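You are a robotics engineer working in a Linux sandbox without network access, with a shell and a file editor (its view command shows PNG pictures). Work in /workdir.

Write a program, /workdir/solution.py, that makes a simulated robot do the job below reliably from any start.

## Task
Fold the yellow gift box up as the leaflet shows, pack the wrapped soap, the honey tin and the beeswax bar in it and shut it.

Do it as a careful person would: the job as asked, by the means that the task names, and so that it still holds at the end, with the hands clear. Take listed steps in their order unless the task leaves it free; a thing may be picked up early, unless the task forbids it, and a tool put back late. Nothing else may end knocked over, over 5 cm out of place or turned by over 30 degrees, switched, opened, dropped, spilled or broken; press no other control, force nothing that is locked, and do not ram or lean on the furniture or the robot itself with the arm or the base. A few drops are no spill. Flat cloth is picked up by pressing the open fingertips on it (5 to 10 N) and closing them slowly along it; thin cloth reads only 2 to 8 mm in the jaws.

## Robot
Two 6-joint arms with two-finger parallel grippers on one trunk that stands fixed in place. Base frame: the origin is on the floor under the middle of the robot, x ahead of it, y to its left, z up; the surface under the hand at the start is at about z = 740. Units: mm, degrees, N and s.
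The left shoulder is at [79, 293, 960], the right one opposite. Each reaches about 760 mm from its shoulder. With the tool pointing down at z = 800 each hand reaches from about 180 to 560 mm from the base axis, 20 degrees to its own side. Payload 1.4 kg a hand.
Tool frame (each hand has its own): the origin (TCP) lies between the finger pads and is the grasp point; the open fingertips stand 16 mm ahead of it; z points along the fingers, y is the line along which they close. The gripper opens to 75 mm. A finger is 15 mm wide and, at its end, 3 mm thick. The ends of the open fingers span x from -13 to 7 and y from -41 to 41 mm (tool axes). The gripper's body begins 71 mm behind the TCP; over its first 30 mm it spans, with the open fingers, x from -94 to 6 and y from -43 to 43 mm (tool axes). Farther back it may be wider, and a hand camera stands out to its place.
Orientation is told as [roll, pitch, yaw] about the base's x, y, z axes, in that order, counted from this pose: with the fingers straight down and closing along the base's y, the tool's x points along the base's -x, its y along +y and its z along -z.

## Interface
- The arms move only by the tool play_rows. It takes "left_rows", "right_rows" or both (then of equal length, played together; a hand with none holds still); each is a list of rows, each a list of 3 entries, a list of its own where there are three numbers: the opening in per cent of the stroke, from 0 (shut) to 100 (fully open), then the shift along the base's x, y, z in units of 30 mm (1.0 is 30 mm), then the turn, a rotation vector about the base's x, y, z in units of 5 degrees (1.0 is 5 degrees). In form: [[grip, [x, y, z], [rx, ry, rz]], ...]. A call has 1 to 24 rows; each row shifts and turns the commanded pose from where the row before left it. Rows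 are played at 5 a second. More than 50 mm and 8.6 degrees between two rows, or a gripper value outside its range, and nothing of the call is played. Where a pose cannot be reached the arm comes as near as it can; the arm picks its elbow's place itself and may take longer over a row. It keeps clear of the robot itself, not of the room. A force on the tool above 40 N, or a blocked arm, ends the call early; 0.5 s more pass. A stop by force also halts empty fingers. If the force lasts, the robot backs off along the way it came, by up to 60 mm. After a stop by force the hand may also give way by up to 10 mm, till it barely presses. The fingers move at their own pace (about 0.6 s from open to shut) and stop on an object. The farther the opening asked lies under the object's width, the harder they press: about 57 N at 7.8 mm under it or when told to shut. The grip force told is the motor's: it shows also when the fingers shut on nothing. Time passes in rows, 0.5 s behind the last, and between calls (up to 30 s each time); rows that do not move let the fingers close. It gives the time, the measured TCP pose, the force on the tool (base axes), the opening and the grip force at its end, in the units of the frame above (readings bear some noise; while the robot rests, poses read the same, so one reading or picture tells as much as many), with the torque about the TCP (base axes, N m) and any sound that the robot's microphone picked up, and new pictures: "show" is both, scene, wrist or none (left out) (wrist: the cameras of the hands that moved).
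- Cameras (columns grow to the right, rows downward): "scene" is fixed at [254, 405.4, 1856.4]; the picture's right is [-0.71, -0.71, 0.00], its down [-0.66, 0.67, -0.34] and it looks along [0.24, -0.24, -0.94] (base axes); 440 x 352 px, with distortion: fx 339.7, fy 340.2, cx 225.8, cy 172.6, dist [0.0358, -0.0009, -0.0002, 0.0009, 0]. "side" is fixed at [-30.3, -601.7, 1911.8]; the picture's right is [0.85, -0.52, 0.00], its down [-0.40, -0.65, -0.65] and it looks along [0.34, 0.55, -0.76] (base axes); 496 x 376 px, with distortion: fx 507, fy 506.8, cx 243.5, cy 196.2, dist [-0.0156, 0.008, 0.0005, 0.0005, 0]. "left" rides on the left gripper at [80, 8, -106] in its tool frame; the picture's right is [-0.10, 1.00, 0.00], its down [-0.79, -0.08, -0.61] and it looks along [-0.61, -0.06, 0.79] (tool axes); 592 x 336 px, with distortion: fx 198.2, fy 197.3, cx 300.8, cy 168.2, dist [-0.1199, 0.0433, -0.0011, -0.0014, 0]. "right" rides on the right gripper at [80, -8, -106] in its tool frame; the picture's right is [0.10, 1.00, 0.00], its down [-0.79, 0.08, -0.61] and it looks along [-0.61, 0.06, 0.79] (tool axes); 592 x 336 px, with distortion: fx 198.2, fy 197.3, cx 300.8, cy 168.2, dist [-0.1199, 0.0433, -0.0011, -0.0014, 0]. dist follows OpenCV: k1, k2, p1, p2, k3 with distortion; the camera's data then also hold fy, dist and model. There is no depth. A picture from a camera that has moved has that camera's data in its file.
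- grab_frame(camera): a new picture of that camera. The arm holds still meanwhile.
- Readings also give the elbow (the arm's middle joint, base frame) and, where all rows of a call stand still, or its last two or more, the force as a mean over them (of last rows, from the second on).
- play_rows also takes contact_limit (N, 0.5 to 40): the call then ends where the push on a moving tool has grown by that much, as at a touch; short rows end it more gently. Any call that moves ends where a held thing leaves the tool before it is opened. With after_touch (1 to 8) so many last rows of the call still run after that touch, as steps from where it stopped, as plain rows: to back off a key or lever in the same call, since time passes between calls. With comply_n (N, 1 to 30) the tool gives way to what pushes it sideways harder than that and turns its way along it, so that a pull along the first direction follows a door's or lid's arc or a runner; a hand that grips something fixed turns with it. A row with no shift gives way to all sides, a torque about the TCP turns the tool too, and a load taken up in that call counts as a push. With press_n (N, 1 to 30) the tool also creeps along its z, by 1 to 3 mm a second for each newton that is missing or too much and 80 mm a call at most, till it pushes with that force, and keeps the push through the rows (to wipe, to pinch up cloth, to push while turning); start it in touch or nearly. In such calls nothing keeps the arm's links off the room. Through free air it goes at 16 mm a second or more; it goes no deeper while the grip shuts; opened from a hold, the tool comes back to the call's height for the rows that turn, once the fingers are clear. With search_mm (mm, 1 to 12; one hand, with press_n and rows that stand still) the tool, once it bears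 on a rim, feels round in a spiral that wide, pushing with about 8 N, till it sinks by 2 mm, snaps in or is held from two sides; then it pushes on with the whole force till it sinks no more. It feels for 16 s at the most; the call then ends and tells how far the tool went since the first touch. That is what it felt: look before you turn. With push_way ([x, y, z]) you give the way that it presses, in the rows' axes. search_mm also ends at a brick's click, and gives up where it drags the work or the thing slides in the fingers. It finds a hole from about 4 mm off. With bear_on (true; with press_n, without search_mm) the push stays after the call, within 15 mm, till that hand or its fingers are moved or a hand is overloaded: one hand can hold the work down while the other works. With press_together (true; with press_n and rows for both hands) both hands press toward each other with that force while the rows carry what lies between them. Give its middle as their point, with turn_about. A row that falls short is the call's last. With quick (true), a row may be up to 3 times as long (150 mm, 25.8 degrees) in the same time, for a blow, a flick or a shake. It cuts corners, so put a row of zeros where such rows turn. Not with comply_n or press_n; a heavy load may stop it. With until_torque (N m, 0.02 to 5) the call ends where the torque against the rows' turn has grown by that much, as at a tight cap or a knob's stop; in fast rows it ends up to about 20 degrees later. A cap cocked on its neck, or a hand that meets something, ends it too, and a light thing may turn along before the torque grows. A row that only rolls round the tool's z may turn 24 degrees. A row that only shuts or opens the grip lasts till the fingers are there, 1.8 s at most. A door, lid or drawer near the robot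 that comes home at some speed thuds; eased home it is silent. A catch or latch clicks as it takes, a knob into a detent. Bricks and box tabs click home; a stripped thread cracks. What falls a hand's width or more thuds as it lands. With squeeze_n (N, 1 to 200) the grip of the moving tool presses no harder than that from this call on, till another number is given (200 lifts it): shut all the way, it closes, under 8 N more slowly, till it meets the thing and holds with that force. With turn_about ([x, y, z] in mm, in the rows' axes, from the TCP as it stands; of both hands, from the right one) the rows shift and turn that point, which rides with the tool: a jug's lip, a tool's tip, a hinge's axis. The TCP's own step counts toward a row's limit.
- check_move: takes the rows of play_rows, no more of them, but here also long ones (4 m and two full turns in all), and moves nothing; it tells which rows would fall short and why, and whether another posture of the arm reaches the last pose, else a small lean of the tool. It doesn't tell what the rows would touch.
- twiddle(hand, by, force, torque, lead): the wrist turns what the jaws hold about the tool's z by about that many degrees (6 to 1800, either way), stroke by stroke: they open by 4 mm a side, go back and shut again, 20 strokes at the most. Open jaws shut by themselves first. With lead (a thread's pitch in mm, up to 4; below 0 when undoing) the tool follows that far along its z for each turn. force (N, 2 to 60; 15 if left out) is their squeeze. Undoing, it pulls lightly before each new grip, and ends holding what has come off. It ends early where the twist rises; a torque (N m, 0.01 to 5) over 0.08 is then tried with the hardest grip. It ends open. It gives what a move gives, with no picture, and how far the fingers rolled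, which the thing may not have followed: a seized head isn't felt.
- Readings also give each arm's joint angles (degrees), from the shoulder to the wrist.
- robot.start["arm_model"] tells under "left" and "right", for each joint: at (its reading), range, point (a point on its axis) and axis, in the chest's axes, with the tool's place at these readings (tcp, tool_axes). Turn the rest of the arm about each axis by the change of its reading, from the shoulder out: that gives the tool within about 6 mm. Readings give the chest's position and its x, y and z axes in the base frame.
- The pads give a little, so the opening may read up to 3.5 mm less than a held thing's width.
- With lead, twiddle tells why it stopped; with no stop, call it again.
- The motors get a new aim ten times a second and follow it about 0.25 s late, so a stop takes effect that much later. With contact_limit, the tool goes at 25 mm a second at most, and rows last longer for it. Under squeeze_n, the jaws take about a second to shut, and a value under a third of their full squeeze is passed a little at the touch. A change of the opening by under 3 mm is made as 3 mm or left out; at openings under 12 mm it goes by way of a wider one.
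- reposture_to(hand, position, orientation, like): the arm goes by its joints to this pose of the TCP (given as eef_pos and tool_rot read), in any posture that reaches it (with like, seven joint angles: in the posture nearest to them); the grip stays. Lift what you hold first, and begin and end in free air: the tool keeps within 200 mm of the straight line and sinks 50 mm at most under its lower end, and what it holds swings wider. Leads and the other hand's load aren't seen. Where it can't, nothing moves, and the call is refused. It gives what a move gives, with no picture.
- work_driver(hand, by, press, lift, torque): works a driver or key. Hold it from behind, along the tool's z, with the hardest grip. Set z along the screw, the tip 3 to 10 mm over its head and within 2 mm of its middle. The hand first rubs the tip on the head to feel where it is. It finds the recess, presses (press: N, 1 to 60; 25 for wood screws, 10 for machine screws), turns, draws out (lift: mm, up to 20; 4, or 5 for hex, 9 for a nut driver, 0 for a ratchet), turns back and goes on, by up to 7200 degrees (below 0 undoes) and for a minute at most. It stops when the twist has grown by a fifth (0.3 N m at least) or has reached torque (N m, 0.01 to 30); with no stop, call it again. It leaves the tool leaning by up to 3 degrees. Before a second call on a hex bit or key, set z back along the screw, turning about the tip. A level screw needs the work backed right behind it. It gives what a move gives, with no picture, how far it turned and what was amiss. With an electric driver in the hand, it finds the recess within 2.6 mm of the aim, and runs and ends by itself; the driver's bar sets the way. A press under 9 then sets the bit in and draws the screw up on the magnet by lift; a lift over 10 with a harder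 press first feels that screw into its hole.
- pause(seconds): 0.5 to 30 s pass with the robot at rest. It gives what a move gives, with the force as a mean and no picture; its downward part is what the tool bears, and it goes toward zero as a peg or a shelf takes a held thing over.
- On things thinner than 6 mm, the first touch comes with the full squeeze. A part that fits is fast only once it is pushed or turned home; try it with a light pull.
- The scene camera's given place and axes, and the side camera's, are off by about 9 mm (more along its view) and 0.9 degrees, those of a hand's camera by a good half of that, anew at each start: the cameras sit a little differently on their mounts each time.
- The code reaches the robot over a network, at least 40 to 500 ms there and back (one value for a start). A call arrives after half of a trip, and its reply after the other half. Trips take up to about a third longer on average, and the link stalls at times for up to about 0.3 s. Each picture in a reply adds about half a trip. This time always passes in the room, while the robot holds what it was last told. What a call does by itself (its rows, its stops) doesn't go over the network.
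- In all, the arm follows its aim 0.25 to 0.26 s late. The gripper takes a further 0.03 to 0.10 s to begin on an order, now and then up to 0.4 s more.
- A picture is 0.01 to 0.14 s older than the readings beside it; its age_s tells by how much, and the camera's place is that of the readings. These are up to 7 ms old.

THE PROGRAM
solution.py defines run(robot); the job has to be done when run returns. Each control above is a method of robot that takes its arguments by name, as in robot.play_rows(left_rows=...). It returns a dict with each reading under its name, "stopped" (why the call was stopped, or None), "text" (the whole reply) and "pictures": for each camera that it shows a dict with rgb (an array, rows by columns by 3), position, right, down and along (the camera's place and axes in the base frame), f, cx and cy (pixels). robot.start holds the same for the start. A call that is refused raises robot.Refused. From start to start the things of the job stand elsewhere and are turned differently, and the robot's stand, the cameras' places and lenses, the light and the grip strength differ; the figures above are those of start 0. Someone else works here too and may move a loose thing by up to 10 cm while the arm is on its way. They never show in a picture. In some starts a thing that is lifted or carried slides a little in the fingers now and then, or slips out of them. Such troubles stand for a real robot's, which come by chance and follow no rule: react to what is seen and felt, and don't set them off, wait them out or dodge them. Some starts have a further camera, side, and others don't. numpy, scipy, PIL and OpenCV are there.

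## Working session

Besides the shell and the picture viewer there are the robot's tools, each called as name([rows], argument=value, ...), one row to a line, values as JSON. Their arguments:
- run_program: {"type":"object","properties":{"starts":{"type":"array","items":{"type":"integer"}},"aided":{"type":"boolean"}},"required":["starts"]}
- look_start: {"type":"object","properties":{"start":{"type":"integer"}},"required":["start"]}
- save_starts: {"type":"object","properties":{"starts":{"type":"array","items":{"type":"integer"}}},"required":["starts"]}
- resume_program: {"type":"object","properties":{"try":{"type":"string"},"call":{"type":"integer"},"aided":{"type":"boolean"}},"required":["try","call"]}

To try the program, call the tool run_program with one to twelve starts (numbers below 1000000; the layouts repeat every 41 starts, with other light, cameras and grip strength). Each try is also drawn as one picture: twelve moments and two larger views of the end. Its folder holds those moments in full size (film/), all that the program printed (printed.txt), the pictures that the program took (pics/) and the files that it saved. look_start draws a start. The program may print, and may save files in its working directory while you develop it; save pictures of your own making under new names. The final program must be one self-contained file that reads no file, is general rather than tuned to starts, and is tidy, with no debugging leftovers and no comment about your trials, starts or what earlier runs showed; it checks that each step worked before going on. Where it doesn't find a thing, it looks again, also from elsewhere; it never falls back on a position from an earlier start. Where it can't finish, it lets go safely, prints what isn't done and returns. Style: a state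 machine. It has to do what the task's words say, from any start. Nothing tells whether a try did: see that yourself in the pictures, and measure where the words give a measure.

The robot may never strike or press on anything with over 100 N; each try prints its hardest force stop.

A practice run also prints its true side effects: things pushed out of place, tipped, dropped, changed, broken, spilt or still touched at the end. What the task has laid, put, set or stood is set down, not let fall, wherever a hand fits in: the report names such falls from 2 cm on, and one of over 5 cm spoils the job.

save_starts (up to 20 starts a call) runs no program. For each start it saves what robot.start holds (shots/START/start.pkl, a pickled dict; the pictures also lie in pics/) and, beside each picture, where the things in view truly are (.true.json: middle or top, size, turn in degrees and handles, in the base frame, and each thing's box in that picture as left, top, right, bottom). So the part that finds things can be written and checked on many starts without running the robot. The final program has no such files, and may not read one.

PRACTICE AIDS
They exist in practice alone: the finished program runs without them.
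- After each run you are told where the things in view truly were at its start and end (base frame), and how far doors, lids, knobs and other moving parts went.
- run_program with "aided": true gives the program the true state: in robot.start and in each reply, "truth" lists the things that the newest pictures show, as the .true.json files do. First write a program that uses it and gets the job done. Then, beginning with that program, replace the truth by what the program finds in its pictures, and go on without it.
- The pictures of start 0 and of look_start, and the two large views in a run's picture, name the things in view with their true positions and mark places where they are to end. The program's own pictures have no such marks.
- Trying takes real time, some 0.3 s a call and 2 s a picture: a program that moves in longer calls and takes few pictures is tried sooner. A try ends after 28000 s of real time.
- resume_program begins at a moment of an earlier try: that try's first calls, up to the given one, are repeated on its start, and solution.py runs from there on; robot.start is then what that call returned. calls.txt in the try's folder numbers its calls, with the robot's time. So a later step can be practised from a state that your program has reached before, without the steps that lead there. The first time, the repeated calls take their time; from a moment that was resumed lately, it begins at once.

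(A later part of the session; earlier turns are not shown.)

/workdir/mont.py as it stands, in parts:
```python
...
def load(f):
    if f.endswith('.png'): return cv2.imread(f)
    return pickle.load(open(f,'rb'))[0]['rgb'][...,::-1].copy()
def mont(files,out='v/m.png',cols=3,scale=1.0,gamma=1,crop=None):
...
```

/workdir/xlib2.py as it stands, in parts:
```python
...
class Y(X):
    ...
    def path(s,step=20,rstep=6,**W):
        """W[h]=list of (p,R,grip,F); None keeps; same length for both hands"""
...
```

```bash
cd /workdir; for f in e9.py e16.py e21.py e25.py e26.py e27.py e28.py; do echo "### $f"; cat $f; done; cat b.sh
```

```text
### e9.py
def run(robot):
    y=Y(robot);h='left';y.setbox()
    crease(y,h,(-55,35),(-1,0),1,0,34)
    assert angles(y)['F']>5
    y.grip[h]=0
    R=lambda t:lean(t,-15,70)
    def P(a,r=62):
        t=math.radians(a);return np.array([-51.5-r*math.cos(t)-5*math.sin(t),35,2+r*math.sin(t)-3*math.cos(t)])
    y.jto(h,[-142,35,80],R(25))
    hold(y,'right',(28,-25),tilt(85,45,0));y.setbox()
    y.to(h,[-140,35,6],settle=2);y.st('before')
    y.to(h,[-116,35,5]);y.st('in')
    y.path(left=[([-112,35,15],),([-105,35,30],),(P(50),R(25))]);y.st('50')
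    y.path(left=[(P(a),R(max(0,(110-a)/2.4))) for a in(65,80,95,110,125)]);y.st('125')
    y.to(h,P(137),F=[3,0,-3]);y.st('135');wait(y,8);y.st('135')
    y.to(h,F=NF);y.path(left=[(P(a),) for a in(120,100,80)]+[([-100,35,110],)]);y.st('front',cams=[h])
    unhold(y,'right');y.st('end')
### e16.py
def run(robot):
    y=Y(robot);y.setbox();h='left';y.grip[h]=0
    R=lambda t:lean(t,-15,70)
    def P(a,r=62):
        t=math.radians(a);return np.array([-51.5-r*math.cos(t)-5*math.sin(t),35,2+r*math.sin(t)-3*math.cos(t)])
    Fn=lambda a,f:f*np.array([math.sin(math.radians(a)),0,math.cos(math.radians(a))])
    y.to(h,P(60),R(10))
    hold(y,'right',(10,-140),tilt(85,35,0));y.setbox()
    y.path(left=[(P(a),R(max(0,(110-a)/2.4)),None,Fn(a,(a-70)/25)) for a in(80,95,110,125,135)]);y.st('135')
    for a,f in((142,3.5),(150,4),(155,6),(158,10)):
        y.to(h,P(a),F=Fn(a,f));y.st(str(a))
    wait(y,6);y.st('held')
    y.to(h,F=NF);y.path(left=[(P(a),) for a in(120,100,80)]+[([-100,35,110],)]);y.st('front');wait(y,5);y.st('front')
    unhold(y,'right');y.st('end')
### e21.py
def run(robot):
    y=Y(robot);y.setbox()
    park(y,'right');y.by('left',60*Z)
    pF=pinchF(y,'left',-1,45,0,42,1)
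    carry(y,'left',(400,280,-30))
    backwall(y,pF)
    rise(y,'right');park(y,'right');rise(y,'left')
    pF=pinchF(y,'left',-1,45,0,42,1)
    carry(y,'left',(400,170,0));y.to('left',pF[0],F=-8*Z)
    ears(y,-1)
    flap(y,-1,pF)
    rise(y,'right');y.st('end',cams=['left'])
### e25.py
def run(robot):
    y=Y(robot)
    letgo(y,'left',80);rise(y,'left');park(y,'left')
    h='right';y.setbox();y.grip[h]=45;retip(y,h,[0,0,16]);pF=p,R=grasp({'F':89},'F',-51.5-42,-50,*ud(30),-1)
    y.jto(h,p-110*R[:,2],R);y.to(h,p-45*R[:,2],settle=2);y.to(h,p);y.to(h,grip=0,squeeze_n=40);y.st('pinched',h)
    carry(y,'right',(430,170,10));y.to('right',pF[0],F=-8*Z)
    ears(y,1);flap(y,1,pF);rise(y,'left');y.st('a',cams=['left'])
    up=earpinch(y,1,58,73)
    letgo(y,'right',80);y.to('right',[-80,-200,170])
    roll3(y,-1,32,up);latch(y,-1,5)
    h='right';y.to(h,F=NF);y.to(h,grip=30,squeeze_n=200);y.to(h,[0,-85,45]);y.to(h,grip=0,squeeze_n=40);y.to(h,F=-6*Z);y.st('hold',h);gp(y,h)
    letgo(y,'left',90);y.st('free',cams=['left'])
    y.to('left',[-80,200,170])
    roll3(y,1,28);latch(y,1,5)
    letgo(y,'left',110,40);letgo(y,'right',110,40);park(y,'left');park(y,'right');y.st('end',cams=['left','scene'])
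### e26.py
def run(robot):
    y=Y(robot);y.tr0=robot.grab_frame(camera='scene')['truth']+robot.grab_frame(camera='side')['truth']
    p,R=wallhold(y,-1);carry(y,'right',(420,100,10));letgo(y,'right',100);y.by('right',[0,-100,0])
    pack(y,'wrapped soap',48,17,(4,-21,3));pack(y,'beeswax bar',34,16,(4,29,3));pack(y,'honey tin',56,18,(4,-14,20),60)
    p,R=wallhold(y,-1);carry(y,'right',(420,150,33));y.to('right',p,F=-6*Z)
    wing(y,1);y.to('right',F=NF);carry(y,'right',(460,170,-12));letgo(y,'right',100)
    y.by('right',[0,-150,40]);p,R=wallhold(y,1);y.to('left',F=-6*Z)
    wing(y,-1);tuck1(y);steer(y);shut(y)
    park(y,'left');y.st('end',cams=['left','scene'])
### e27.py
def run(robot):
    y=Y(robot);y.setbox();y.grip['right']=0;y.to('right',F=-6*Z)
    wing(y,1);y.to('right',F=NF);carry(y,'right',(460,170,-12));letgo(y,'right',100)
    y.by('right',[0,-150,40]);p,R=wallhold(y,1);y.to('left',F=-6*Z)
    wing(y,-1);tuck1(y);steer(y);shut(y)
    park(y,'left');y.st('end',cams=['left','scene']);lidnow(y)
### e28.py
def run(robot):
    y=Y(robot);y.setbox();vclose(y,1)
    y.st('end',cams=['left','scene']);lidnow(y)
#!/bin/bash
# ./b.sh eN.py [run]   (run: embed that run's saved states so that a resume at a st() time needs no resync)
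{ if [ -n "$2" ]; then echo "import base64,pickle;STATES=pickle.loads(base64.b64decode('$(base64 -w0 runs/$2*/states.pkl)'))"; else echo "STATES={}"; fi
cat xlib.py xcal.py xbox.py xlib2.py xops.py $1; } > solution.py
```

```bash
cd /workdir; for f in outl2.py fing.py cal3.py e3.py mont.py; do echo "### $f"; cat $f; done
```

```text
### outl2.py
from outl import *
from scipy.ndimage import map_coordinates
import glob,json
HALF=[(-114.5,0),(-117.3,7),(-124.2,10),(-124.2,85),(-122,85),(-121,108),(-106,131.3),(-58,131.3),(-53.5,126),(-53.5,88),(-51,88),(-51,166),(-47.3,166),(-45,239.3),(45,239.3),(47.3,166),(51,166),(51,88),(53.5,88),(53.5,126),(58,131.3),(106,131.3),(121,108),(122,86),(127,86),(137,111),(153,130),(168,139.5),(186,140.5),(193,139.5),(214,80),(224,77),(224,73),(276,70),(285,62),(289,52),(289,0)]
def samples(HALF,step=4):
    poly=np.array(HALF+[(x,-y) for x,y in HALF[-2:0:-1]],float);P=[];N=[]
    for a,b in zip(poly,np.roll(poly,-1,0)):
        L=np.linalg.norm(b-a)
        if L<6: continue
        t=(b-a)/L
        for s in np.arange(2.5,L-2,step):
            q=a+t*s
            if 50<abs(q[0])<55 and 85<abs(q[1])<133: continue
            P.append([*q,0]);N.append([-t[1],t[0],0])
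    return np.array(P),np.array(N)
def feat(rgb):
    f=rgb.astype(np.float32)+8; return (f[...,1]-f[...,2])/f.sum(2)*3
def fit(p,box,Rc,C,ranges=(25,12,6,3,3)):
    K,D,_,_=cam_model(p);F=cv2.GaussianBlur(feat(p['rgb']),(0,0),.7)
    dark=cv2.dilate((p['rgb'].max(2)<75).astype(np.uint8),np.ones((7,7)))
    P,N=samples(HALF);Rb=rv([0,0,box[2]]);P=P@Rb.T+[box[0],box[1],742];N=N@Rb.T
    for r in ranges:
        uv=proj(P,K,D,Rc,C);t=proj(P+np.cross([0,0,1],N),K,D,Rc,C)-uv;n=np.c_[t[:,1],-t[:,0]];n/=np.linalg.norm(n,axis=1,keepdims=True)
        n*=np.sign(((proj(P+N,K,D,Rc,C)-uv)*n).sum(1))[:,None]
        Q=(P-C)@Rc.T
        ok=(uv>3).all(1)&(uv<[588,332]).all(1)&(Q[:,2]>np.hypot(Q[:,0],Q[:,1])/2.2)
        s=np.arange(-r-2,r+2.01,.25);xy=uv[:,None]+s[None,:,None]*n[:,None]
        v=map_coordinates(F,[xy[...,1],xy[...,0]],order=1,mode='nearest');dk=map_coordinates(dark,[xy[...,1],xy[...,0]],order=0,mode='nearest')
        g=(v[:,:-12]-v[:,12:])*(1-dk[:,6:-6]);k=g.argmax(1);ok&=g.max(1)>.12
        tgt=uv+s[6:-6][k][:,None]*n
        def res(x): return ((proj(P[ok],K,D,Rc@rv(x[:3]).T,C+x[3:])-tgt[ok])*n[ok]).sum(1)
        o=least_squares(res,np.zeros(6),loss='cauchy',f_scale=max(.6,r/5));Rc=Rc@rv(o.x[:3]).T;C=C+o.x[3:]
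    return Rc,C,ok.sum(),np.median(abs(o.fun))
if __name__=='__main__':
    acc=0;ws=0
    for f in sorted(glob.glob('runs/005*/bl*.pkl')+glob.glob('runs/005*/fing*.pkl')+glob.glob('runs/004*/blank*.pkl')):
        p=pickle.load(open(f,'rb'))[0];K,D,Rc0,C0=cam_model(p)
        Rc,C,n,e=fit(p,(371,201,-10),Rc0,C0);print(f,n,round(e,2),C-C0,logR(Rc.T@Rc0))
        im=rect(p,Rc,C,(371,201,-10),4)
        q=dict(p);q['rgb']=np.dstack([255*(1-cv2.dilate((p['rgb'].max(2)<75).astype(np.uint8),np.ones((11,11))))]*3)
        q['rgb'][:3]=0;q['rgb'][:,:3]=0;q['rgb'][:,-3:]=0;q['rgb'][235:]=0
        m=rect(q,Rc,C,(371,201,-10),4)[...,0]>250
        X_,Y_=np.meshgrid(np.arange(310,-140,-.25),np.arange(255,-255,-.25),indexing='ij');c=rv([0,0,10])@(C-[371,201,742])
        w=m*(c[2]/((X_-c[0])**2+(Y_-c[1])**2+c[2]**2))**5*1e12
        acc=acc+im*w[...,None];ws=ws+w
    a=(acc/np.maximum(ws,1e-20)[...,None]).astype(np.uint8)
    a=a[:,:1060].copy()
    cv2.polylines(a,[np.int32([((255-y)*4,(310-x)*4) for x,y in HALF])],False,(255,0,0),1)
    cv2.imwrite('v/a.png',a.transpose(1,0,2)[:,::-1])
### fing.py
from xlib import *
import glob
from scipy.optimize import least_squares
from scipy.ndimage import map_coordinates
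OUTZ=np.array([13,9,5,0,-5,-10,-16,-22,-28,-34,-40,-46.]);OUT=np.interp(-OUTZ,[-16,13,55],[2.5,7,24])
INZ=np.array([8,3,-3,-9,-15,-21,-27,-33,-39.]);INX=np.interp(-INZ,[-14,17,35,50],[-8,-22,-35,-47])
def model(sh,gap):
    xf,tipz,tipy=sh[0],sh[1],1.0;out=sh[3:3+len(OUTZ)];inx=sh[3+len(OUTZ):]
    P=[];T=[];S=[]
    for s in(-1,1):
        a=np.c_[np.full(len(OUTZ),xf),s*(gap/2+out),OUTZ];P+=list(a);T+=list(np.gradient(a,axis=0));S+=[[0,s,0]]*len(a)
        a=np.c_[inx,np.full(len(INZ),s*gap/2),INZ];P+=list(a);T+=list(np.gradient(a,axis=0));S+=[[0,-s,0]]*len(a)
        P.append([xf,s*(gap/2+tipy),tipz]);T.append([0,1,0]);S.append([0,0,1])
    P=np.array(P);use=np.ones(len(P),bool)
    if gap<60: use[np.abs(P[:,1])==gap/2]=False
    return P,np.array(T,float),np.array(S,float),use
def item(p,rd,h):
    K,D,Rc,C=cam_model(p);R=rpy2R(rd[h+'_tool_rot']);Rc=Rc@R;C=R.T@(C-rd[h+'_eef_pos'])
    sg=1 if h=='left' else -1
    C=np.array([79.9,8*sg,-106.5]); a=np.array([-.6097,-.058*sg,.7905]);r=np.array([-.097*sg,.995,0]);a/=np.linalg.norm(a);r-=a*(r@a);r/=np.linalg.norm(r)
    return dict(K=K,D=D,Rc=np.array([r,np.cross(a,r),a]),C=C,gap=rd[h+'_finger_gap'],L=cv2.GaussianBlur(p['rgb'][...,0].astype(np.float32),(0,0),.6))
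def pj(it,m,P): return proj(P,it['K'],it['D'],it['Rc']@rv(m[:3]).T,it['C']+m[3:])
def measure(it,m,sh,r):
    P,T,S,use=model(sh,it['gap']);uv=pj(it,m,P);t=pj(it,m,P+.1*T)-uv;n=np.c_[t[:,1],-t[:,0]];n/=np.linalg.norm(n,axis=1,keepdims=True)
    n*=np.sign(((pj(it,m,P+S)-uv)*n).sum(1))[:,None]
    s=np.arange(-r-1,r+1.01,.1);xy=uv[:,None]+s[None,:,None]*n[:,None]
    v=map_coordinates(it['L'],[xy[...,1],xy[...,0]],order=1,mode='nearest')
    g=(v[:,20:]-v[:,:-20])*(v[:,:-20]<110);k=g.argmax(1)
    it['tgt']=uv+s[10:-10][k][:,None]*n;it['n']=n;it['ok']=use&(g.max(1)>25)
def res(it,m,sh): return ((pj(it,m,model(sh,it['gap'])[0])-it['tgt'])*it['n']).sum(1)*it['ok']
PR=np.array([.4,.4,.4,3,3,3])
def fitm(its,m,sh,rs):
    for r in rs:
        for it in its: measure(it,m,sh,r)
        m=least_squares(lambda m:np.r_[np.concatenate([res(it,m,sh) for it in its])/max(.5,r/4),m/PR*.7],m,loss='soft_l1').x
    return m
if __name__=='__main__':
    G=[]
    for r in sorted(glob.glob('runs/006*')):
        for h in('left','right'):
            G.append([item(*pickle.load(open(f,'rb'))[:2],h) for f in sorted(glob.glob(r+'/cal_%s0[0-7].pkl'%h))])
    for i in range(40):
        s=pickle.load(open('shots/%d/start.pkl'%i,'rb'))
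        for h in('left','right'): G.append([item(s['pictures'][h],s,h)])
    sh=np.r_[6.5,16,1.2,OUT,INX];M=[np.zeros(6)]*len(G)

    from scipy.sparse import lil_matrix
    for k in range(3):
        M=[fitm(g,m,sh,(20,10,4,2) if k<2 else (2,)) for g,m in zip(G,M)]
        ns=len(sh)
        def f(v):
            return np.concatenate([np.r_[np.concatenate([res(it,v[ns+6*i:ns+6*i+6],v[:ns]) for it in g])*3,v[ns+6*i:ns+6*i+6]/[.4,.4,.4,4.5,3,5]] for i,g in enumerate(G)]+[[v[2]-1]])
        n=[44*len(g)+6 for g in G];J=lil_matrix((sum(n)+1,ns+6*len(G)));J[:,:ns]=1;a=0
        for i,q in enumerate(n): J[a:a+q,ns+6*i:ns+6*i+6]=1;a+=q
        o=least_squares(f,np.r_[sh,np.ravel(M)],loss='soft_l1',jac_sparsity=J,max_nfev=25,x_scale='jac');sh=o.x[:ns];M=list(o.x[ns:].reshape(-1,6))
        print(k,np.round(np.mean(M,0),2).tolist(),np.round(np.std(M,0),2).tolist(),np.round(np.std(o.fun)/3,2))
        print(sh[:3],sh[3:15],sh[15:])
    print(np.array(M[:6]));print(np.array(M)[[6,7,30,31,60,61]]);pickle.dump((sh,M),open('fing.pkl','wb'))
### cal3.py
from cal2 import *
DATA=pickle.load(open('cal2.pkl','rb'));Pm,N=samples(HALF)
# one normal offset pair per straight edge (mirror-shared)
poly=np.array(HALF,float);B=np.zeros((len(Pm),2*len(poly)))
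for i,(p,n) in enumerate(zip(Pm,N)):
    q=np.array([p[0],abs(p[1])]);best=None
    for j in range(len(poly)-1):
        a,b=poly[j],poly[j+1];t=np.clip((q-a)@(b-a)/((b-a)@(b-a)),0,1);d=np.linalg.norm(a+t*(b-a)-q)
        if best is None or d<best[0]: best=(d,j,t)
    _,j,t=best;B[i,2*j]=1-t;B[i,2*j+1]=t
def run(opts,verbose=False):
    spec={'dq':(6,6,3),'base':(6,3,10 if 'base' in opts else 1e-3),'tilt':(6,2,1 if 'tilt' in opts else 1e-3),'sag':(6,6,1 if 'sag' in opts else 1e-4),'mr':(6,3,.3),'mt':(6,3,8 if 'mt' in opts else .7),'gt':(1,3,3),'box':(3,3,.4),'shape':(1,B.shape[1],1.5),'f':(6,3,3 if 'f' in opts else 1e-3),'gain':(6,6,.03 if 'gain' in opts else 1e-6)}
    off={};n=0;pr=[]
    for k,(a,b,s) in spec.items(): off[k]=n;n+=a*b;pr+=[s]*a*b
    pr=np.array(pr);x=np.zeros(n)
    def get(x,k,i): b=spec[k][1];return x[off[k]+i*b:off[k]+i*b+b]
    def idx(d): return np.concatenate([off[k]+spec[k][1]*{6:d['g'],3:d['s'],1:0}[spec[k][0]]+np.arange(spec[k][1]) for k in spec])
    def cam(d,x):
        g=d['g'];Pj,A,_=d.setdefault('ch',chain(d['h'],d['q']));tau=d.setdefault('tau',grav(d['h'],d['q']))
        dq=get(x,'dq',g)+get(x,'sag',g)*tau+get(x,'gain',g)*(d['q']-[20,40,80,50,90,30]);R=d['R'];P=d['P']
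        for j in range(5,-1,-1): r=rv(A[j]*dq[j]);R=r@R;P=Pj[j]+r@(P-Pj[j])
        r=rv([*get(x,'tilt',g),0]);R=r@R;P=Pj[0]+r@(P-Pj[0])+get(x,'base',g)
        return d['Rt']@rv(get(x,'mr',g)).T@R.T,P+R@(d['Ct']+get(x,'mt',g)+get(x,'gt',0))
    def res(d,x,c=None):
        Rc,C=c or cam(d,x);b=np.array(d['box'])+get(x,'box',d['s'])*[1,1,.5];Rb=rv([0,0,b[2]]);ok=d['ok']
        Pw=(Pm+N*(B@get(x,'shape',0))[:,None])[ok]@Rb.T+[b[0],b[1],742.9];Nw=N[ok]@Rb.T
        if 'sil' in opts: Pw[:,2]-=2.9*(((d['C']-Pw)*Nw).sum(1)>0)
        K=d['K'].copy();f=get(x,'f',d['g']);K[0,0]+=f[0];K[1,1]+=f[0];K[:2,2]+=f[1:]
        return ((proj(Pw,K,d['D'],Rc,C)-d['tgt'][ok])*d['n'][ok]).sum(1)
    for it in range(6):
        H=np.diag(1/pr**2);gr=x/pr**2;E=[]
        for d in DATA:
            c=cam(d,x);r=res(d,x,c);I=idx(d)
            if it in(0,2):
                J=[]
                for i in I:
                    y=x.copy();y[i]+=1e-3;J.append((res(d,y,c if off['box']<=i<off['gain'] else None)-r)/1e-3)
                d['J']=np.array(J).T
            J=d['J'];w=1/(1+(r/(3 if it<2 else .7))**2)/1.5**2
            H[np.ix_(I,I)]+=J.T@(J*w[:,None]);gr[I]+=J.T@(w*r);E.append(r)
        x=x-np.linalg.solve(H,gr)
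    dev=[];fr=[]
    for d in DATA:
        Rc,C=cam(d,x);o=least_squares(lambda v:res(d,x,(Rc@rv(v[:3]).T,C+v[3:])),np.zeros(6),loss='cauchy',f_scale=.7)
        tip=d['Rt'].T@Rc;t=Rc.T@d['Rt']@(np.array([0,0,16])-d['Ct']);dev.append(np.r_[o.x[3:]+rv(o.x[:3])@t-t,o.x[:3]]);fr.append(o.fun)
    print(opts,'med px',np.median(abs(np.concatenate(E))).round(3),'free',np.median(abs(np.concatenate(fr))).round(3),'tip dev',np.std(dev,0).round(2).tolist())
    if verbose:
        for k in spec:
            v=x[off[k]:off[k]+spec[k][0]*spec[k][1]].reshape(spec[k][0],-1)
            if abs(v).max()>1e-3: print(k,np.array2string(v,precision=3 if k=='gain' else 2))
    return x
if __name__=='__main__':
  for o in([],['sil'],['sil','sag'],['sil','sag','base'],['sil','sag','mt'],['sil','sag','f'],['sil','sag','tilt'],['sil','sag','gain']): run(o)
  run(['sil','sag','base','tilt'],True)
### e3.py
def tilt(az,t,yaw):
    """tool leaning t deg so that the fingers point toward azimuth az"""
    return rv(np.array([math.sin(math.radians(az)),-math.cos(math.radians(az)),0])*t)@rpy2R([0,0,yaw])
def plan(h,c,yaw,seed):
    g=np.random.default_rng(seed);out=[]
    while len(out)<16:
        R=tilt(g.uniform(0,360),g.uniform(0,45),g.uniform(-100,100))
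        look=R@np.array([-.42,0,.9])
        if look[2]>-.6: continue
        t=c+rv([0,0,yaw])@np.array([g.uniform(-20,130),g.uniform(-120,120),0])
        p=t-look*g.uniform(190,300)-R@np.array([80,0,-106])
        if p[2]<790 or p[0]<220 or p[0]>600 or (p[1]<-150 and p[2]<830): continue
        q,m=ik(h,p,R)
        if m>8: out.append((p,R,q))
    seq=[out.pop(0)]
    while out: seq.append(out.pop(int(np.argmin([abs(o[2]-seq[-1][2]).sum() for o in out]))))
    return seq
def fk(h,q):
    sg=1 if h=='left' else -1
    Rz=rv([0,0,-sg*q[0]]);p=np.array([60,300*sg,960.])+Rz@[20,0,0]
    p=p+Rz@rv([0,q[1],0])@[0,0,264];p=p+Rz@rv([0,q[1]+q[2]-13.76,0])@[0,0,252.2]
    R=Rz@rv([0,q[1]+q[2]+q[3]-180,0]);p=p+R@[0,0,-73.8]
    R=R@rv([sg*(q[4]-90),0,0])@rv([0,0,sg*q[5]])@R0
    return p+R@[44,0,166.5],R
def jgo(x,h,q1):
    q0=ik(h,*x.cmd[h])[0];n=max(2,int(abs(q1-q0).max()/3.5)+1);rows=[];p,R=x.cmd[h]
    for i in range(1,n+1):
        p1,R1=fk(h,q0+(q1-q0)*i/n);rows.append([float(x.grip[h]),((p1-p)/30).tolist(),(logR(R1@R.T)/5).tolist()]);p,R=p1,R1
    x.cmd[h]=(p,R)
    for i in range(0,n,24): x.last=x.r.play_rows(**{h+'_rows':rows[i:i+24]})
def run(robot):
    x=X(robot)
    b=[t for t in robot.start['truth'] if t['name']=='yellow gift box'][0];c=np.array(b['centre']);yaw=b['yaw']+90
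    PARK={'left':np.array([-40,-10,100,80,90,0.]),'right':np.array([-25,-10,100,80,90,0.])}
    jgo(x,'right',PARK['right'])
    for h in('left','right'):
        for i,(p,R,q) in enumerate(plan(h,c,yaw,1)):
            x.grip[h]=[100,50,0,20][i%4]
            jgo(x,h,q); x.last=robot.pause(seconds=.5); x.pic(h,'cal_%s%02d'%(h,i))
        jgo(x,h,PARK[h])
    x.pic('scene','scene')
    for h,R in(('left',tilt(0,10,0)),('right',tilt(55,35,55))):
        x.grip[h]=0
        jgo(x,h,ik(h,c+[0,0,150],R)[0]); x.go(**{h:(c+[0,0,40],R)})
        for z in range(36,-10,-4):
            x.go(**{h:(c+[0,0,z],R)}); e=x.meas(h)[0]-x.cmd[h][0]; print(h,z,e,x.last[h+'_wrist_force'])
        x.pic(h,'press_'+h)
        x.go(**{h:(c+[0,0,150],R)}); jgo(x,h,PARK[h])
if __name__=='__main__':
    for h in('left','right'):
        s=plan(h,np.array([371,201,741.]),-10,1);print([abs(fk(h,q)[0]-p).max().round(2) for p,R,q in s]); print(fk(h,np.array([-40,-10,100,80,90,0.])))
    print(ik('right',[371,201,891],tilt(55,35,55)))
### mont.py
import sys,pickle,cv2,numpy as np,glob
def load(f):
    if f.endswith('.png'): return cv2.imread(f)
    return pickle.load(open(f,'rb'))[0]['rgb'][...,::-1].copy()
def mont(files,out='v/m.png',cols=3,scale=1.0,gamma=1,crop=None):
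    ims=[]
    for f in files:
        im=load(f)
        if crop: im=im[crop[1]:crop[3],crop[0]:crop[2]]
        im=(255*(im/255.)**gamma).astype(np.uint8)
        im=cv2.resize(im,None,fx=scale,fy=scale,interpolation=cv2.INTER_CUBIC)
        cv2.putText(im,f.split('/')[-1].rsplit('.',1)[0],(4,16),0,.55,(255,0,0),2); ims.append(im)
    h=max(i.shape[0] for i in ims);w=max(i.shape[1] for i in ims)
    rows=-(-len(ims)//cols); o=np.zeros((rows*h,cols*w,3),np.uint8)
    for k,i in enumerate(ims): o[k//cols*h:k//cols*h+i.shape[0],k%cols*w:k%cols*w+i.shape[1]]=i
    cv2.imwrite(out,o)
if __name__=='__main__':
    import argparse
    a=argparse.ArgumentParser();a.add_argument('names',nargs='+');a.add_argument('-r',default=None);a.add_argument('-c',type=int,default=3);a.add_argument('-s',type=float,default=1);a.add_argument('-g',type=float,default=1);a.add_argument('-o',default='v/m.png');a.add_argument('-k',default=None)
    a=a.parse_args(); r=sorted(glob.glob('runs/%s*'%(a.r or '')))[-1]
    fs=[]
    for n in a.names: fs+=sorted(glob.glob(r+'/'+n+('' if n.endswith('.png') else '.pkl')))
    mont(fs,a.o,a.c,a.s,a.g,eval(a.k) if a.k else None)
```

```bash
cd /workdir; for f in e15.py e17.py e18.py e19.py e20.py e22.py e23.py e24.py; do echo "### $f"; cat $f; done; ls runs; ls shots/0 shots/0/pics; python3 -c "
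import json;d=json.load(open('shots/0/pics/000_scene.true.json'));print(json.dumps(d)[:3500])"
```

```text
### e15.py
def run(robot):
    y=Y(robot);h='left';s=1
    y.to(h,[8,85,28],grip=0,squeeze_n=200);y.st('sq',h);gp(y,h)
    y.path(left=[()]);y.st('sq',h);gp(y,h)
    for f in(20,10,6,3):
        y.path(left=[(),(),()],squeeze_n=f);y.st('sq%d'%f,h);gp(y,h)
    for f in(5,10,15):
        y.to(h,F=-f*Z);y.st('dn%d'%f,h);gp(y,h)
    y.to(h,F=NF);y.to(h,grip=40,squeeze_n=200);y.st('r8',h);y.by(h,-90*y.goal[h][1][:,2]);y.st('r9',h,cams=[h])
    letgo(y,'right');wait(y,4);y.st('end')
### e17.py
def run(robot):
    y=Y(robot);p0,R0_=y.goal['left'][:2]
    earhold(y,-1,63,55)
    y.to('right',F=-15*Z);y.st('push','right')
    letgo(y,'right',90)
    raiseflap(y,-1,p0,R0_,top=92)
    roll(y,-1,45,be=30,x0=5);latch(y,-1,5)
    letgo(y,'left',cams=['left','right'])
### e18.py
def run(robot):
    y=Y(robot);y.setbox()
    park(y,'right')
    p0,R0_=holdF(y,1);carry(y,'left',(400,160,-3));y.to('left',p0,F=-6*Z)
    h='right';y.grip[h]=45;retip(y,h,[0,0,16])
    G=lambda a,l=0:grasp({'B':a,'Lid':l},'RW',160,-82,*ud(110),1)
    p,R=G(58);y.jto(h,p-100*R[:,2],R);y.to(h,p-70*R[:,2],settle=2);y.to(h,p);y.to(h,grip=0,squeeze_n=200);y.st('pinch',h);gp(y,h)
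    for a,l,f in((65,5,1),(72,15,2),(80,25,4),(85,30,7),(90,35,10),(92,35,14)):
        n=np.array([-math.sin(math.radians(a)),0,math.cos(math.radians(a))])
        y.path(right=[(*G(a,l),None,f*n)],left=[(None,None,None,-f*n-6*Z)]);y.st(str(a),h);y.st(str(a))
    y.path(right=[(*G(90,20),None,NF)],left=[(None,None,None,-6*Z)]);y.st('back',h)
    letgo(y,h,90,cams=[h]);wait(y,4);y.st('end')
### e19.py
def run(robot):
    y=Y(robot);y.setbox();h='left';y.grip[h]=0
    R=lambda t:lean(t,-15,75)
    def P(a,r=62,t=4):
        a=math.radians(a);return np.array([-51.5-r*math.cos(a)-t*math.sin(a),35,1.5+r*math.sin(a)-t*math.cos(a)])
    def Fn(a,f,i=0):
        a=math.radians(a);return f*np.array([math.sin(a),0,math.cos(a)])+i*np.array([math.cos(a),0,-math.sin(a)])
    y.jto(h,[-142,35,80],R(12))
    hold(y,'right',(10,-130),tilt(85,35,0),N=20);y.setbox()
    y.to(h,[-140,35,8],settle=2);y.to(h,[-138,35,0],F=-2*Z);y.st('before')
    y.to(h,[-129,35,0],F=[5,0,-1.5]);y.st('in')
    for a in(5,12,20,30,40): y.to(h,P(a,78,1),F=Fn(a,.3+a/25,5));y.st(str(a))
    y.to(h,P(50,70),F=Fn(50,2,2));y.st('50')
    y.to(h,P(65),F=Fn(65,2));y.st('65')
    y.path(left=[(P(a),R(max(0,(110-a)/4)),None,Fn(a,1+(a-70)/30)) for a in(80,95,110,125,135)]);y.st('135')
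    for a,f in((145,4),(155,7),(158,12)): y.to(h,P(a),F=Fn(a,f))
    y.st('158');wait(y,7);y.st('held')
    y.to(h,F=NF);y.path(left=[(P(a),) for a in(120,100,80)]+[([-100,35,110],)]);y.st('front');wait(y,3);y.st('front')
    unhold(y,'right');y.st('end')
### e20.py
def run(robot):
    y=Y(robot);y.setbox();h='left';y.grip[h]=0
    def P(a,r=62,t=4):
        a=math.radians(a);return np.array([-51.5-r*math.cos(a)-t*math.sin(a),35,1.5+r*math.sin(a)-t*math.cos(a)])
    y.jto(h,[-142,35,80],lean(12,0,90))
    hold(y,'right',(10,-130),tilt(85,35,0),N=20);y.setbox()
    for nm,R,g,tip,N in(('a',lean(12,0,90),0,[0,-3,16],4),('b',lean(22,0,90),0,[0,-3,16],4),('d',lean(18,0,90),30,[0,-14,16],4),('e',lean(12,10,80),0,[0,-3,16],4),('f',lean(12,-10,100),0,[0,-3,16],4),('c',lean(3,0,170),0,[7,0,16],4),('g',lean(0,0,90),100,[0,37,16],4)):
        try:
            y.grip[h]=g;retip(y,h,tip)
            y.jto(h,[-135,35,50],R);y.to(h,[-135,35,8],settle=2);y.to(h,[-133,35,0],F=-2*Z);y.st(nm+'before')
            y.to(h,[-125,35,0],F=[N,0,-2]);y.st('in')
            y.to(h,[-125,35,8],F=[N,0,.5],step=3);y.st('up')
            y.to(h,[-135,35,10],F=NF);y.to(h,[-135,35,50])
        except RuntimeError as e: print(e)
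### e22.py
def run(robot):
    y=Y(robot)
    letgo(y,'left',80);rise(y,'left');park(y,'left');pF=holdF(y,-1)
    carry(y,'right',(430,170,10));y.to('right',pF[0],F=-8*Z)
    ears(y,1);flap(y,1,pF);rise(y,'left');y.st('a',cams=['left'])
    earhold(y,1,56,73)
    letgo(y,'right',80);rise(y,'right',60)
    roll(y,-1,35,be=32,x0=5);latch(y,-1,5)
    y.st('first',cams=['left'])
### e23.py
def run(robot):
    y=Y(robot)
    p,R,F=y.goal['right']
    y.to('right',*about(p,R,[-51.5,0,1.5],[0,9.5,0]),F=[1,0,-4]);y.st('F90','right')
    letgo(y,'right',80)
    R=rv([45,0,0])@tilt(0,32,0)
    y.to('right',[-80,-200,170]);y.grip['right']=82;y.jto('right',[-60,-300,170],R);y.st('via','right')
    roll(y,-1,32,be=32,x0=5);latch(y,-1,5)
    h='right';y.to(h,F=NF);y.to(h,grip=30,squeeze_n=200);y.to(h,[0,-85,45]);y.to(h,grip=0,squeeze_n=40);y.to(h,F=-6*Z);y.st('hold',h);gp(y,h)
    letgo(y,'left',90);y.st('free',cams=['left'])
    R=rv([-45,0,0])@tilt(0,32,0)
    y.to('left',[-80,200,170]);y.grip['left']=82;y.jto('left',[-60,300,170],R)
    roll(y,1,33,be=32,x0=5);latch(y,1,5)
    letgo(y,'left',110,40);y.st('end',cams=['left'])
### e24.py
def run(robot):
    y=Y(robot)
    p,R,F=y.goal['right']
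    y.to('right',*about(p,R,[-51.5,0,1.5],[0,9.5,0]),F=[1,0,-4]);y.st('F90','right')
    letgo(y,'right',80)
    y.to('right',[-80,-200,170])
    roll2(y,-1);latch(y,-1,5)
    h='right';y.to(h,F=NF);y.to(h,grip=30,squeeze_n=200);y.to(h,[0,-85,45]);y.to(h,grip=0,squeeze_n=40);y.to(h,F=-6*Z);y.st('hold',h);gp(y,h)
    letgo(y,'left',90);y.st('free',cams=['left'])
    y.to('left',[-80,200,170])
    roll2(y,1,N=8);latch(y,1,5)
    letgo(y,'left',110,40);letgo(y,'right',110,40);park(y,'left');park(y,'right');y.st('end',cams=['left','scene'])
003_start0
004_start0
005_start0
006_start0
006_start12
006_start27
007_start0
008_start0
009_start0
010_start0
011_start0
012_start0
013_start0
014_start0
015_start0
016_start0
017_start0
018_start0
019_start0
020_start0
021_start0
022_start0
023_start0
024_start0
025_start0
026_start0
027_start0
028_start0
029_start0
030_start0
031_start0
032_start0
033_start0
034_start0
035_start0
036_start0
037_start0
038_start0
039_start0
040_start0
041_start0
042_start0
043_start0
044_start0
045_start0
046_start0
047_start0
048_start0
049_start0
050_start0
051_start0
052_start0
053_start0
054_start0
055_start0
shots/0:
pics
start.pkl

shots/0/pics:
000_left.json
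000_left.png
000_left.true.json
000_right.json
000_right.png
000_right.true.json
000_scene.json
000_scene.png
000_scene.true.json
000_side.json
000_side.png
000_side.true.json
{"time_s": 0.0, "things": [{"name": "yellow gift box", "centre": [371.0, 201.0, 741.0], "size": [176.0, 103.0, 3.0], "yaw": -100.0, "tilt": 0, "foot_top_z": [740.0, 743.0], "box": [217, 206, 277, 254]}, {"name": "wrapped soap", "centre": [510.0, -228.0, 756.0], "size": [78.0, 48.0, 17.0], "yaw": -108.0, "tilt": 0, "foot_top_z": [748.0, 765.0], "box": [289, 108, 313, 128]}, {"name": "yellow gift box inside", "top": [375.0, 200.0, 743.0], "size": [132.0, 76.0], "yaw": -100.0}, {"name": "honey tin", "centre": [338.0, -181.0, 757.0], "size": [56.0, 56.0, 18.0], "yaw": -105.0, "tilt": 0, "foot_top_z": [748.0, 766.0], "box": [321, 148, 338, 164]}, {"name": "beeswax bar", "centre": [425.0, -204.0, 756.0], "size": [75.0, 34.0, 16.0], "yaw": -101.0, "tilt": 0, "foot_top_z": [748.0, 764.0], "box": [303, 127, 326, 145]}, {"name": "goods board", "centre": [425.0, -204.0, 744.0], "size": [130.0, 280.0, 8.0], "yaw": -105.0, "tilt": 0, "foot_top_z": [740.0, 748.0], "box": [278, 101, 351, 177]}, {"name": "yellow gift box front wall", "centre": [284.0, 216.0, 741.0], "moves": "turns", "axis": [0.17, 0.98, 0.0], "pivot": [320.0, 210.0, 741.0], "now": 0.0, "shut_open": [90.0, 0.0], "box": [236, 224, 288, 273]}, {"name": "yellow gift box back wall", "centre": [458.0, 186.0, 741.0], "moves": "turns", "axis": [-0.17, -0.98, 0.0], "pivot": [421.0, 192.0, 741.0], "now": -0.0, "shut_open": [90.0, 0.0], "box": [205, 192, 241, 227]}, {"name": "yellow gift box right outer wall", "centre": [349.0, 78.0, 741.0], "moves": "turns", "axis": [-0.98, 0.17, 0.0], "pivot": [355.0, 114.0, 741.0], "now": -0.0, "shut_open": [90.0, 0.0]},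 {"name": "yellow gift box right front ear", "centre": [267.0, 110.0, 741.0], "handles": [[268.0, 93.0, 741.0]], "moves": "turns", "axis": [-0.98, 0.17, 0.0], "pivot": [269.0, 133.0, 741.0], "now": -0.0, "shut_open": [90.0, 0.0]}, {"name": "yellow gift box right back ear", "centre": [437.0, 80.0, 741.0], "handles": [[431.0, 64.0, 741.0]], "moves": "turns", "axis": [-0.98, 0.17, 0.0], "pivot": [443.0, 102.0, 741.0], "now": 0.0, "shut_open": [90.0, 0.0]}, {"name": "yellow gift box left front ear", "centre": [304.0, 322.0, 741.0], "handles": [[311.0, 338.0, 741.0]], "moves": "turns", "axis": [0.98, -0.17, 0.0], "pivot": [298.0, 300.0, 741.0], "now": -0.0, "shut_open": [90.0, 0.0], "box": [225, 254, 249, 277]}, {"name": "yellow gift box left outer wall", "centre": [392.0, 324.0, 741.0], "moves": "turns", "axis": [0.98, -0.17, 0.0], "pivot": [386.0, 288.0, 741.0], "now": -0.0, "shut_open": [90.0, 0.0], "box": [199, 228, 235, 267]}, {"name": "yellow gift box right wall top", "centre": [342.0, 39.0, 741.0], "moves": "turns", "axis": [-0.98, 0.17, 0.0], "pivot": [343.0, 42.0, 741.0], "now": 0.0, "shut_open": [90.0, 0.0]}, {"name": "yellow gift box left back ear", "centre": [474.0, 292.0, 741.0], "handles": [[474.0, 309.0, 741.0]], "moves": "turns", "axis": [0.98, -0.17, 0.0], "pivot": [473.0, 269.0, 741.0], "now": 0.0, "shut_open": [90.0, 0.0], "box": [197, 211, 217, 234]}, {"name": "yellow gift box left wall top", "centre": [399.0, 363.0, 741.0], "moves": "turns", "axis": [0.98, -0.17, 0.0], "pivot": [399.0, 360.0, 741.0], "now": 0.0, "shut_open": [90.0, 0.0], "box": [198, 241, 216, 267]}]}
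```

```bash
cd /workdir; ls runs/04[0-9]*/p[0-9]*.pkl runs/05*/p[0-9]*.pkl | tr '\n' ' '; python3 - <<'E'
from mont import *
import glob
fs=sorted(glob.glob('runs/04[0-9]*/p[0-9]*scene.pkl')+glob.glob('runs/05*/p[0-9]*scene.pkl'))[:6]
fs+=['shots/8/pics/000_scene.png','shots/8/pics/000_side.png','shots/11/pics/000_scene.png']
import os
mont([f for f in fs if os.path.exists(f)],'v/m.png',3,1.2)
E
cat kin.py | head -20; tail -3 runs/055_start0/calls.txt; ls -la --time-style=full-iso runs/045_start0 runs/044_start0 | head -40
```

```text
runs/040_start0/p00_163.3_forked_right.pkl runs/040_start0/p01_201.2_end_left.pkl runs/040_start0/p02_277.5_forked_right.pkl runs/040_start0/p03_297.4_end_left.pkl runs/042_start0/p00_381.6_forked_left.pkl runs/042_start0/p01_401.3_a_left.pkl runs/042_start0/p02_430.8_r2_right.pkl runs/042_start0/p03_433.1_r4_right.pkl runs/042_start0/p04_441.7_first_left.pkl runs/043_start0/p00_436.0_r2_right.pkl runs/043_start0/p01_438.3_r4_right.pkl runs/043_start0/p02_458.7_free_left.pkl runs/043_start0/p03_474.2_r2_left.pkl runs/043_start0/p04_476.5_r4_left.pkl runs/043_start0/p05_490.5_end_left.pkl runs/044_start0/p00_465.3_free_left.pkl runs/044_start0/p01_517.4_end_left.pkl runs/044_start0/p01_517.4_end_scene.pkl runs/045_start0/p00_382.0_forked_left.pkl runs/045_start0/p01_401.9_a_left.pkl runs/045_start0/p02_460.3_free_left.pkl runs/045_start0/p03_505.9_end_left.pkl runs/045_start0/p03_505.9_end_scene.pkl runs/047_start0/p00_805.2_end_left.pkl runs/047_start0/p00_805.2_end_scene.pkl runs/050_start0/p00_832.3_end_left.pkl runs/050_start0/p00_832.3_end_scene.pkl runs/053_start0/p00_861.3_end_left.pkl runs/053_start0/p00_861.3_end_scene.pkl runs/054_start0/p00_859.8_end_left.pkl runs/054_start0/p00_859.8_end_scene.pkl runs/055_start0/p00_859.1_end_left.pkl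 runs/055_start0/p00_859.1_end_scene.pkl import numpy as np, pickle
from scipy.spatial.transform import Rotation as Rot
s=pickle.load(open('/workdir/shots/0/start.pkl','rb'))
def fk(m,q,chest=np.array([0,0,960.])):
    R=np.eye(3);t=np.zeros(3)
    for a,p,ax,qq in zip(m['at'],m['point'],m['axis'],q):
        ax=np.array(ax);p=np.array(p)
        if not ax.any(): continue
        r=Rot.from_rotvec(ax/np.linalg.norm(ax)*(qq-a),degrees=True).as_matrix()
        t=t+R@(p-r@p); R=R@r
    return R@np.array(m['tcp'])+t+chest, R@np.array(m['tool_axes']).T
if __name__=='__main__':
    np.set_printoptions(precision=3,suppress=True,linewidth=200)
    for h in('left','right'):
        m=s['arm_model'][h]
        # express at the posture with J1=0,J5=90,J6=0
        P=np.array(m['point']);A=np.array(m['axis'])
        n=A[1]; u=np.cross(n,[0,0,1])
        for i in range(7): print(h,i,(P[i]-P[0])@u,(P[i]-P[0])@n,P[i][2])
        for q in([0,0,0,90,90,90,0],[10,0,0,90,90,90,0],[0,10,0,90,90,90,0],[0,0,0,100,90,90,0],[0,0,0,90,80,90,0],[0,0,0,90,90,100,0],[0,0,0,90,90,90,10]):
497 859.6 s grab_frame
498 859.9 s grab_frame
499 860.2 s grab_frame
runs/044_start0:
total 3240
drwxr-xr-x  4 agent agent    4096 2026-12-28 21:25:11.839035230 +0000 .
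drwxr-xr-x 57 agent agent    4096 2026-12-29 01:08:42.651525385 +0000 ..
-rw-r--r--  1 agent agent    5936 1970-01-01 00:00:00.000000000 +0000 calls.txt
drwxr-xr-x  2 agent agent    4096 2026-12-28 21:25:11.819035229 +0000 film
-rw-r--r--  1 agent agent 1470149 1970-01-01 00:00:00.000000000 +0000 film.png
-rw-r--r--  1 agent agent  605391 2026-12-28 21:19:29.139866242 +0000 p00_465.3_free_left.pkl
-rw-r--r--  1 agent agent  605079 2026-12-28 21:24:09.311225312 +0000 p01_517.4_end_left.pkl
-rw-r--r--  1 agent agent  472983 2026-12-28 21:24:10.782697645 +0000 p01_517.4_end_scene.pkl
drwxr-xr-x  2 agent agent    4096 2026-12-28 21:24:10.768915926 +0000 pics
-rw-r--r--  1 agent agent    6680 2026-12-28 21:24:10.783032999 +0000 printed.txt
-rw-r--r--  1 agent agent   81976 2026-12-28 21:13:29.993525929 +0000 solution.py
-rw-r--r--  1 agent agent   40671 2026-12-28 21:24:07.103032864 +0000 states.pkl

runs/045_start0:
total 4636
drwxr-xr-x  4 agent agent    4096 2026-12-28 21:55:26.379101550 +0000 .
drwxr-xr-x 57 agent agent    4096 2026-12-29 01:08:42.651525385 +0000 ..
-rw-r--r--  1 agent agent    5870 1970-01-01 00:00:00.000000000 +0000 calls.txt
drwxr-xr-x  2 agent agent    4096 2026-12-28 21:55:26.319101548 +0000 film
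-rw-r--r--  1 agent agent 1673645 1970-01-01 00:00:00.000000000 +0000 film.png
-rw-r--r--  1 agent agent  605060 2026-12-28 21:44:26.155208993 +0000 p00_382.0_forked_left.pkl
-rw-r--r--  1 agent agent  605222 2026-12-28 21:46:10.398193990 +0000 p01_401.9_a_left.pkl
-rw-r--r--  1 agent agent  605212 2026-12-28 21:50:59.771264082 +0000 p02_460.3_free_left.pkl
-rw-r--r--  1 agent agent  604886 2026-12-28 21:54:35.257890558 +0000 p03_505.9_end_left.pkl
-rw-r--r--  1 agent agent  472790 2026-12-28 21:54:36.893212650 +0000 p03_505.9_end_scene.pkl
drwxr-xr-x  2 agent agent    4096 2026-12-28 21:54:36.881512831 +0000 pics
-rw-r--r--  1 agent agent    8149 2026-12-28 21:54:36.893212650 +0000 printed.txt
-rw-r--r--  1 agent agent   81903 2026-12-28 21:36:27.784842156 +0000 solution.py
-rw-r--r--  1 agent agent   55332 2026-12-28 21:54:33.379099613 +0000 states.pkl
```

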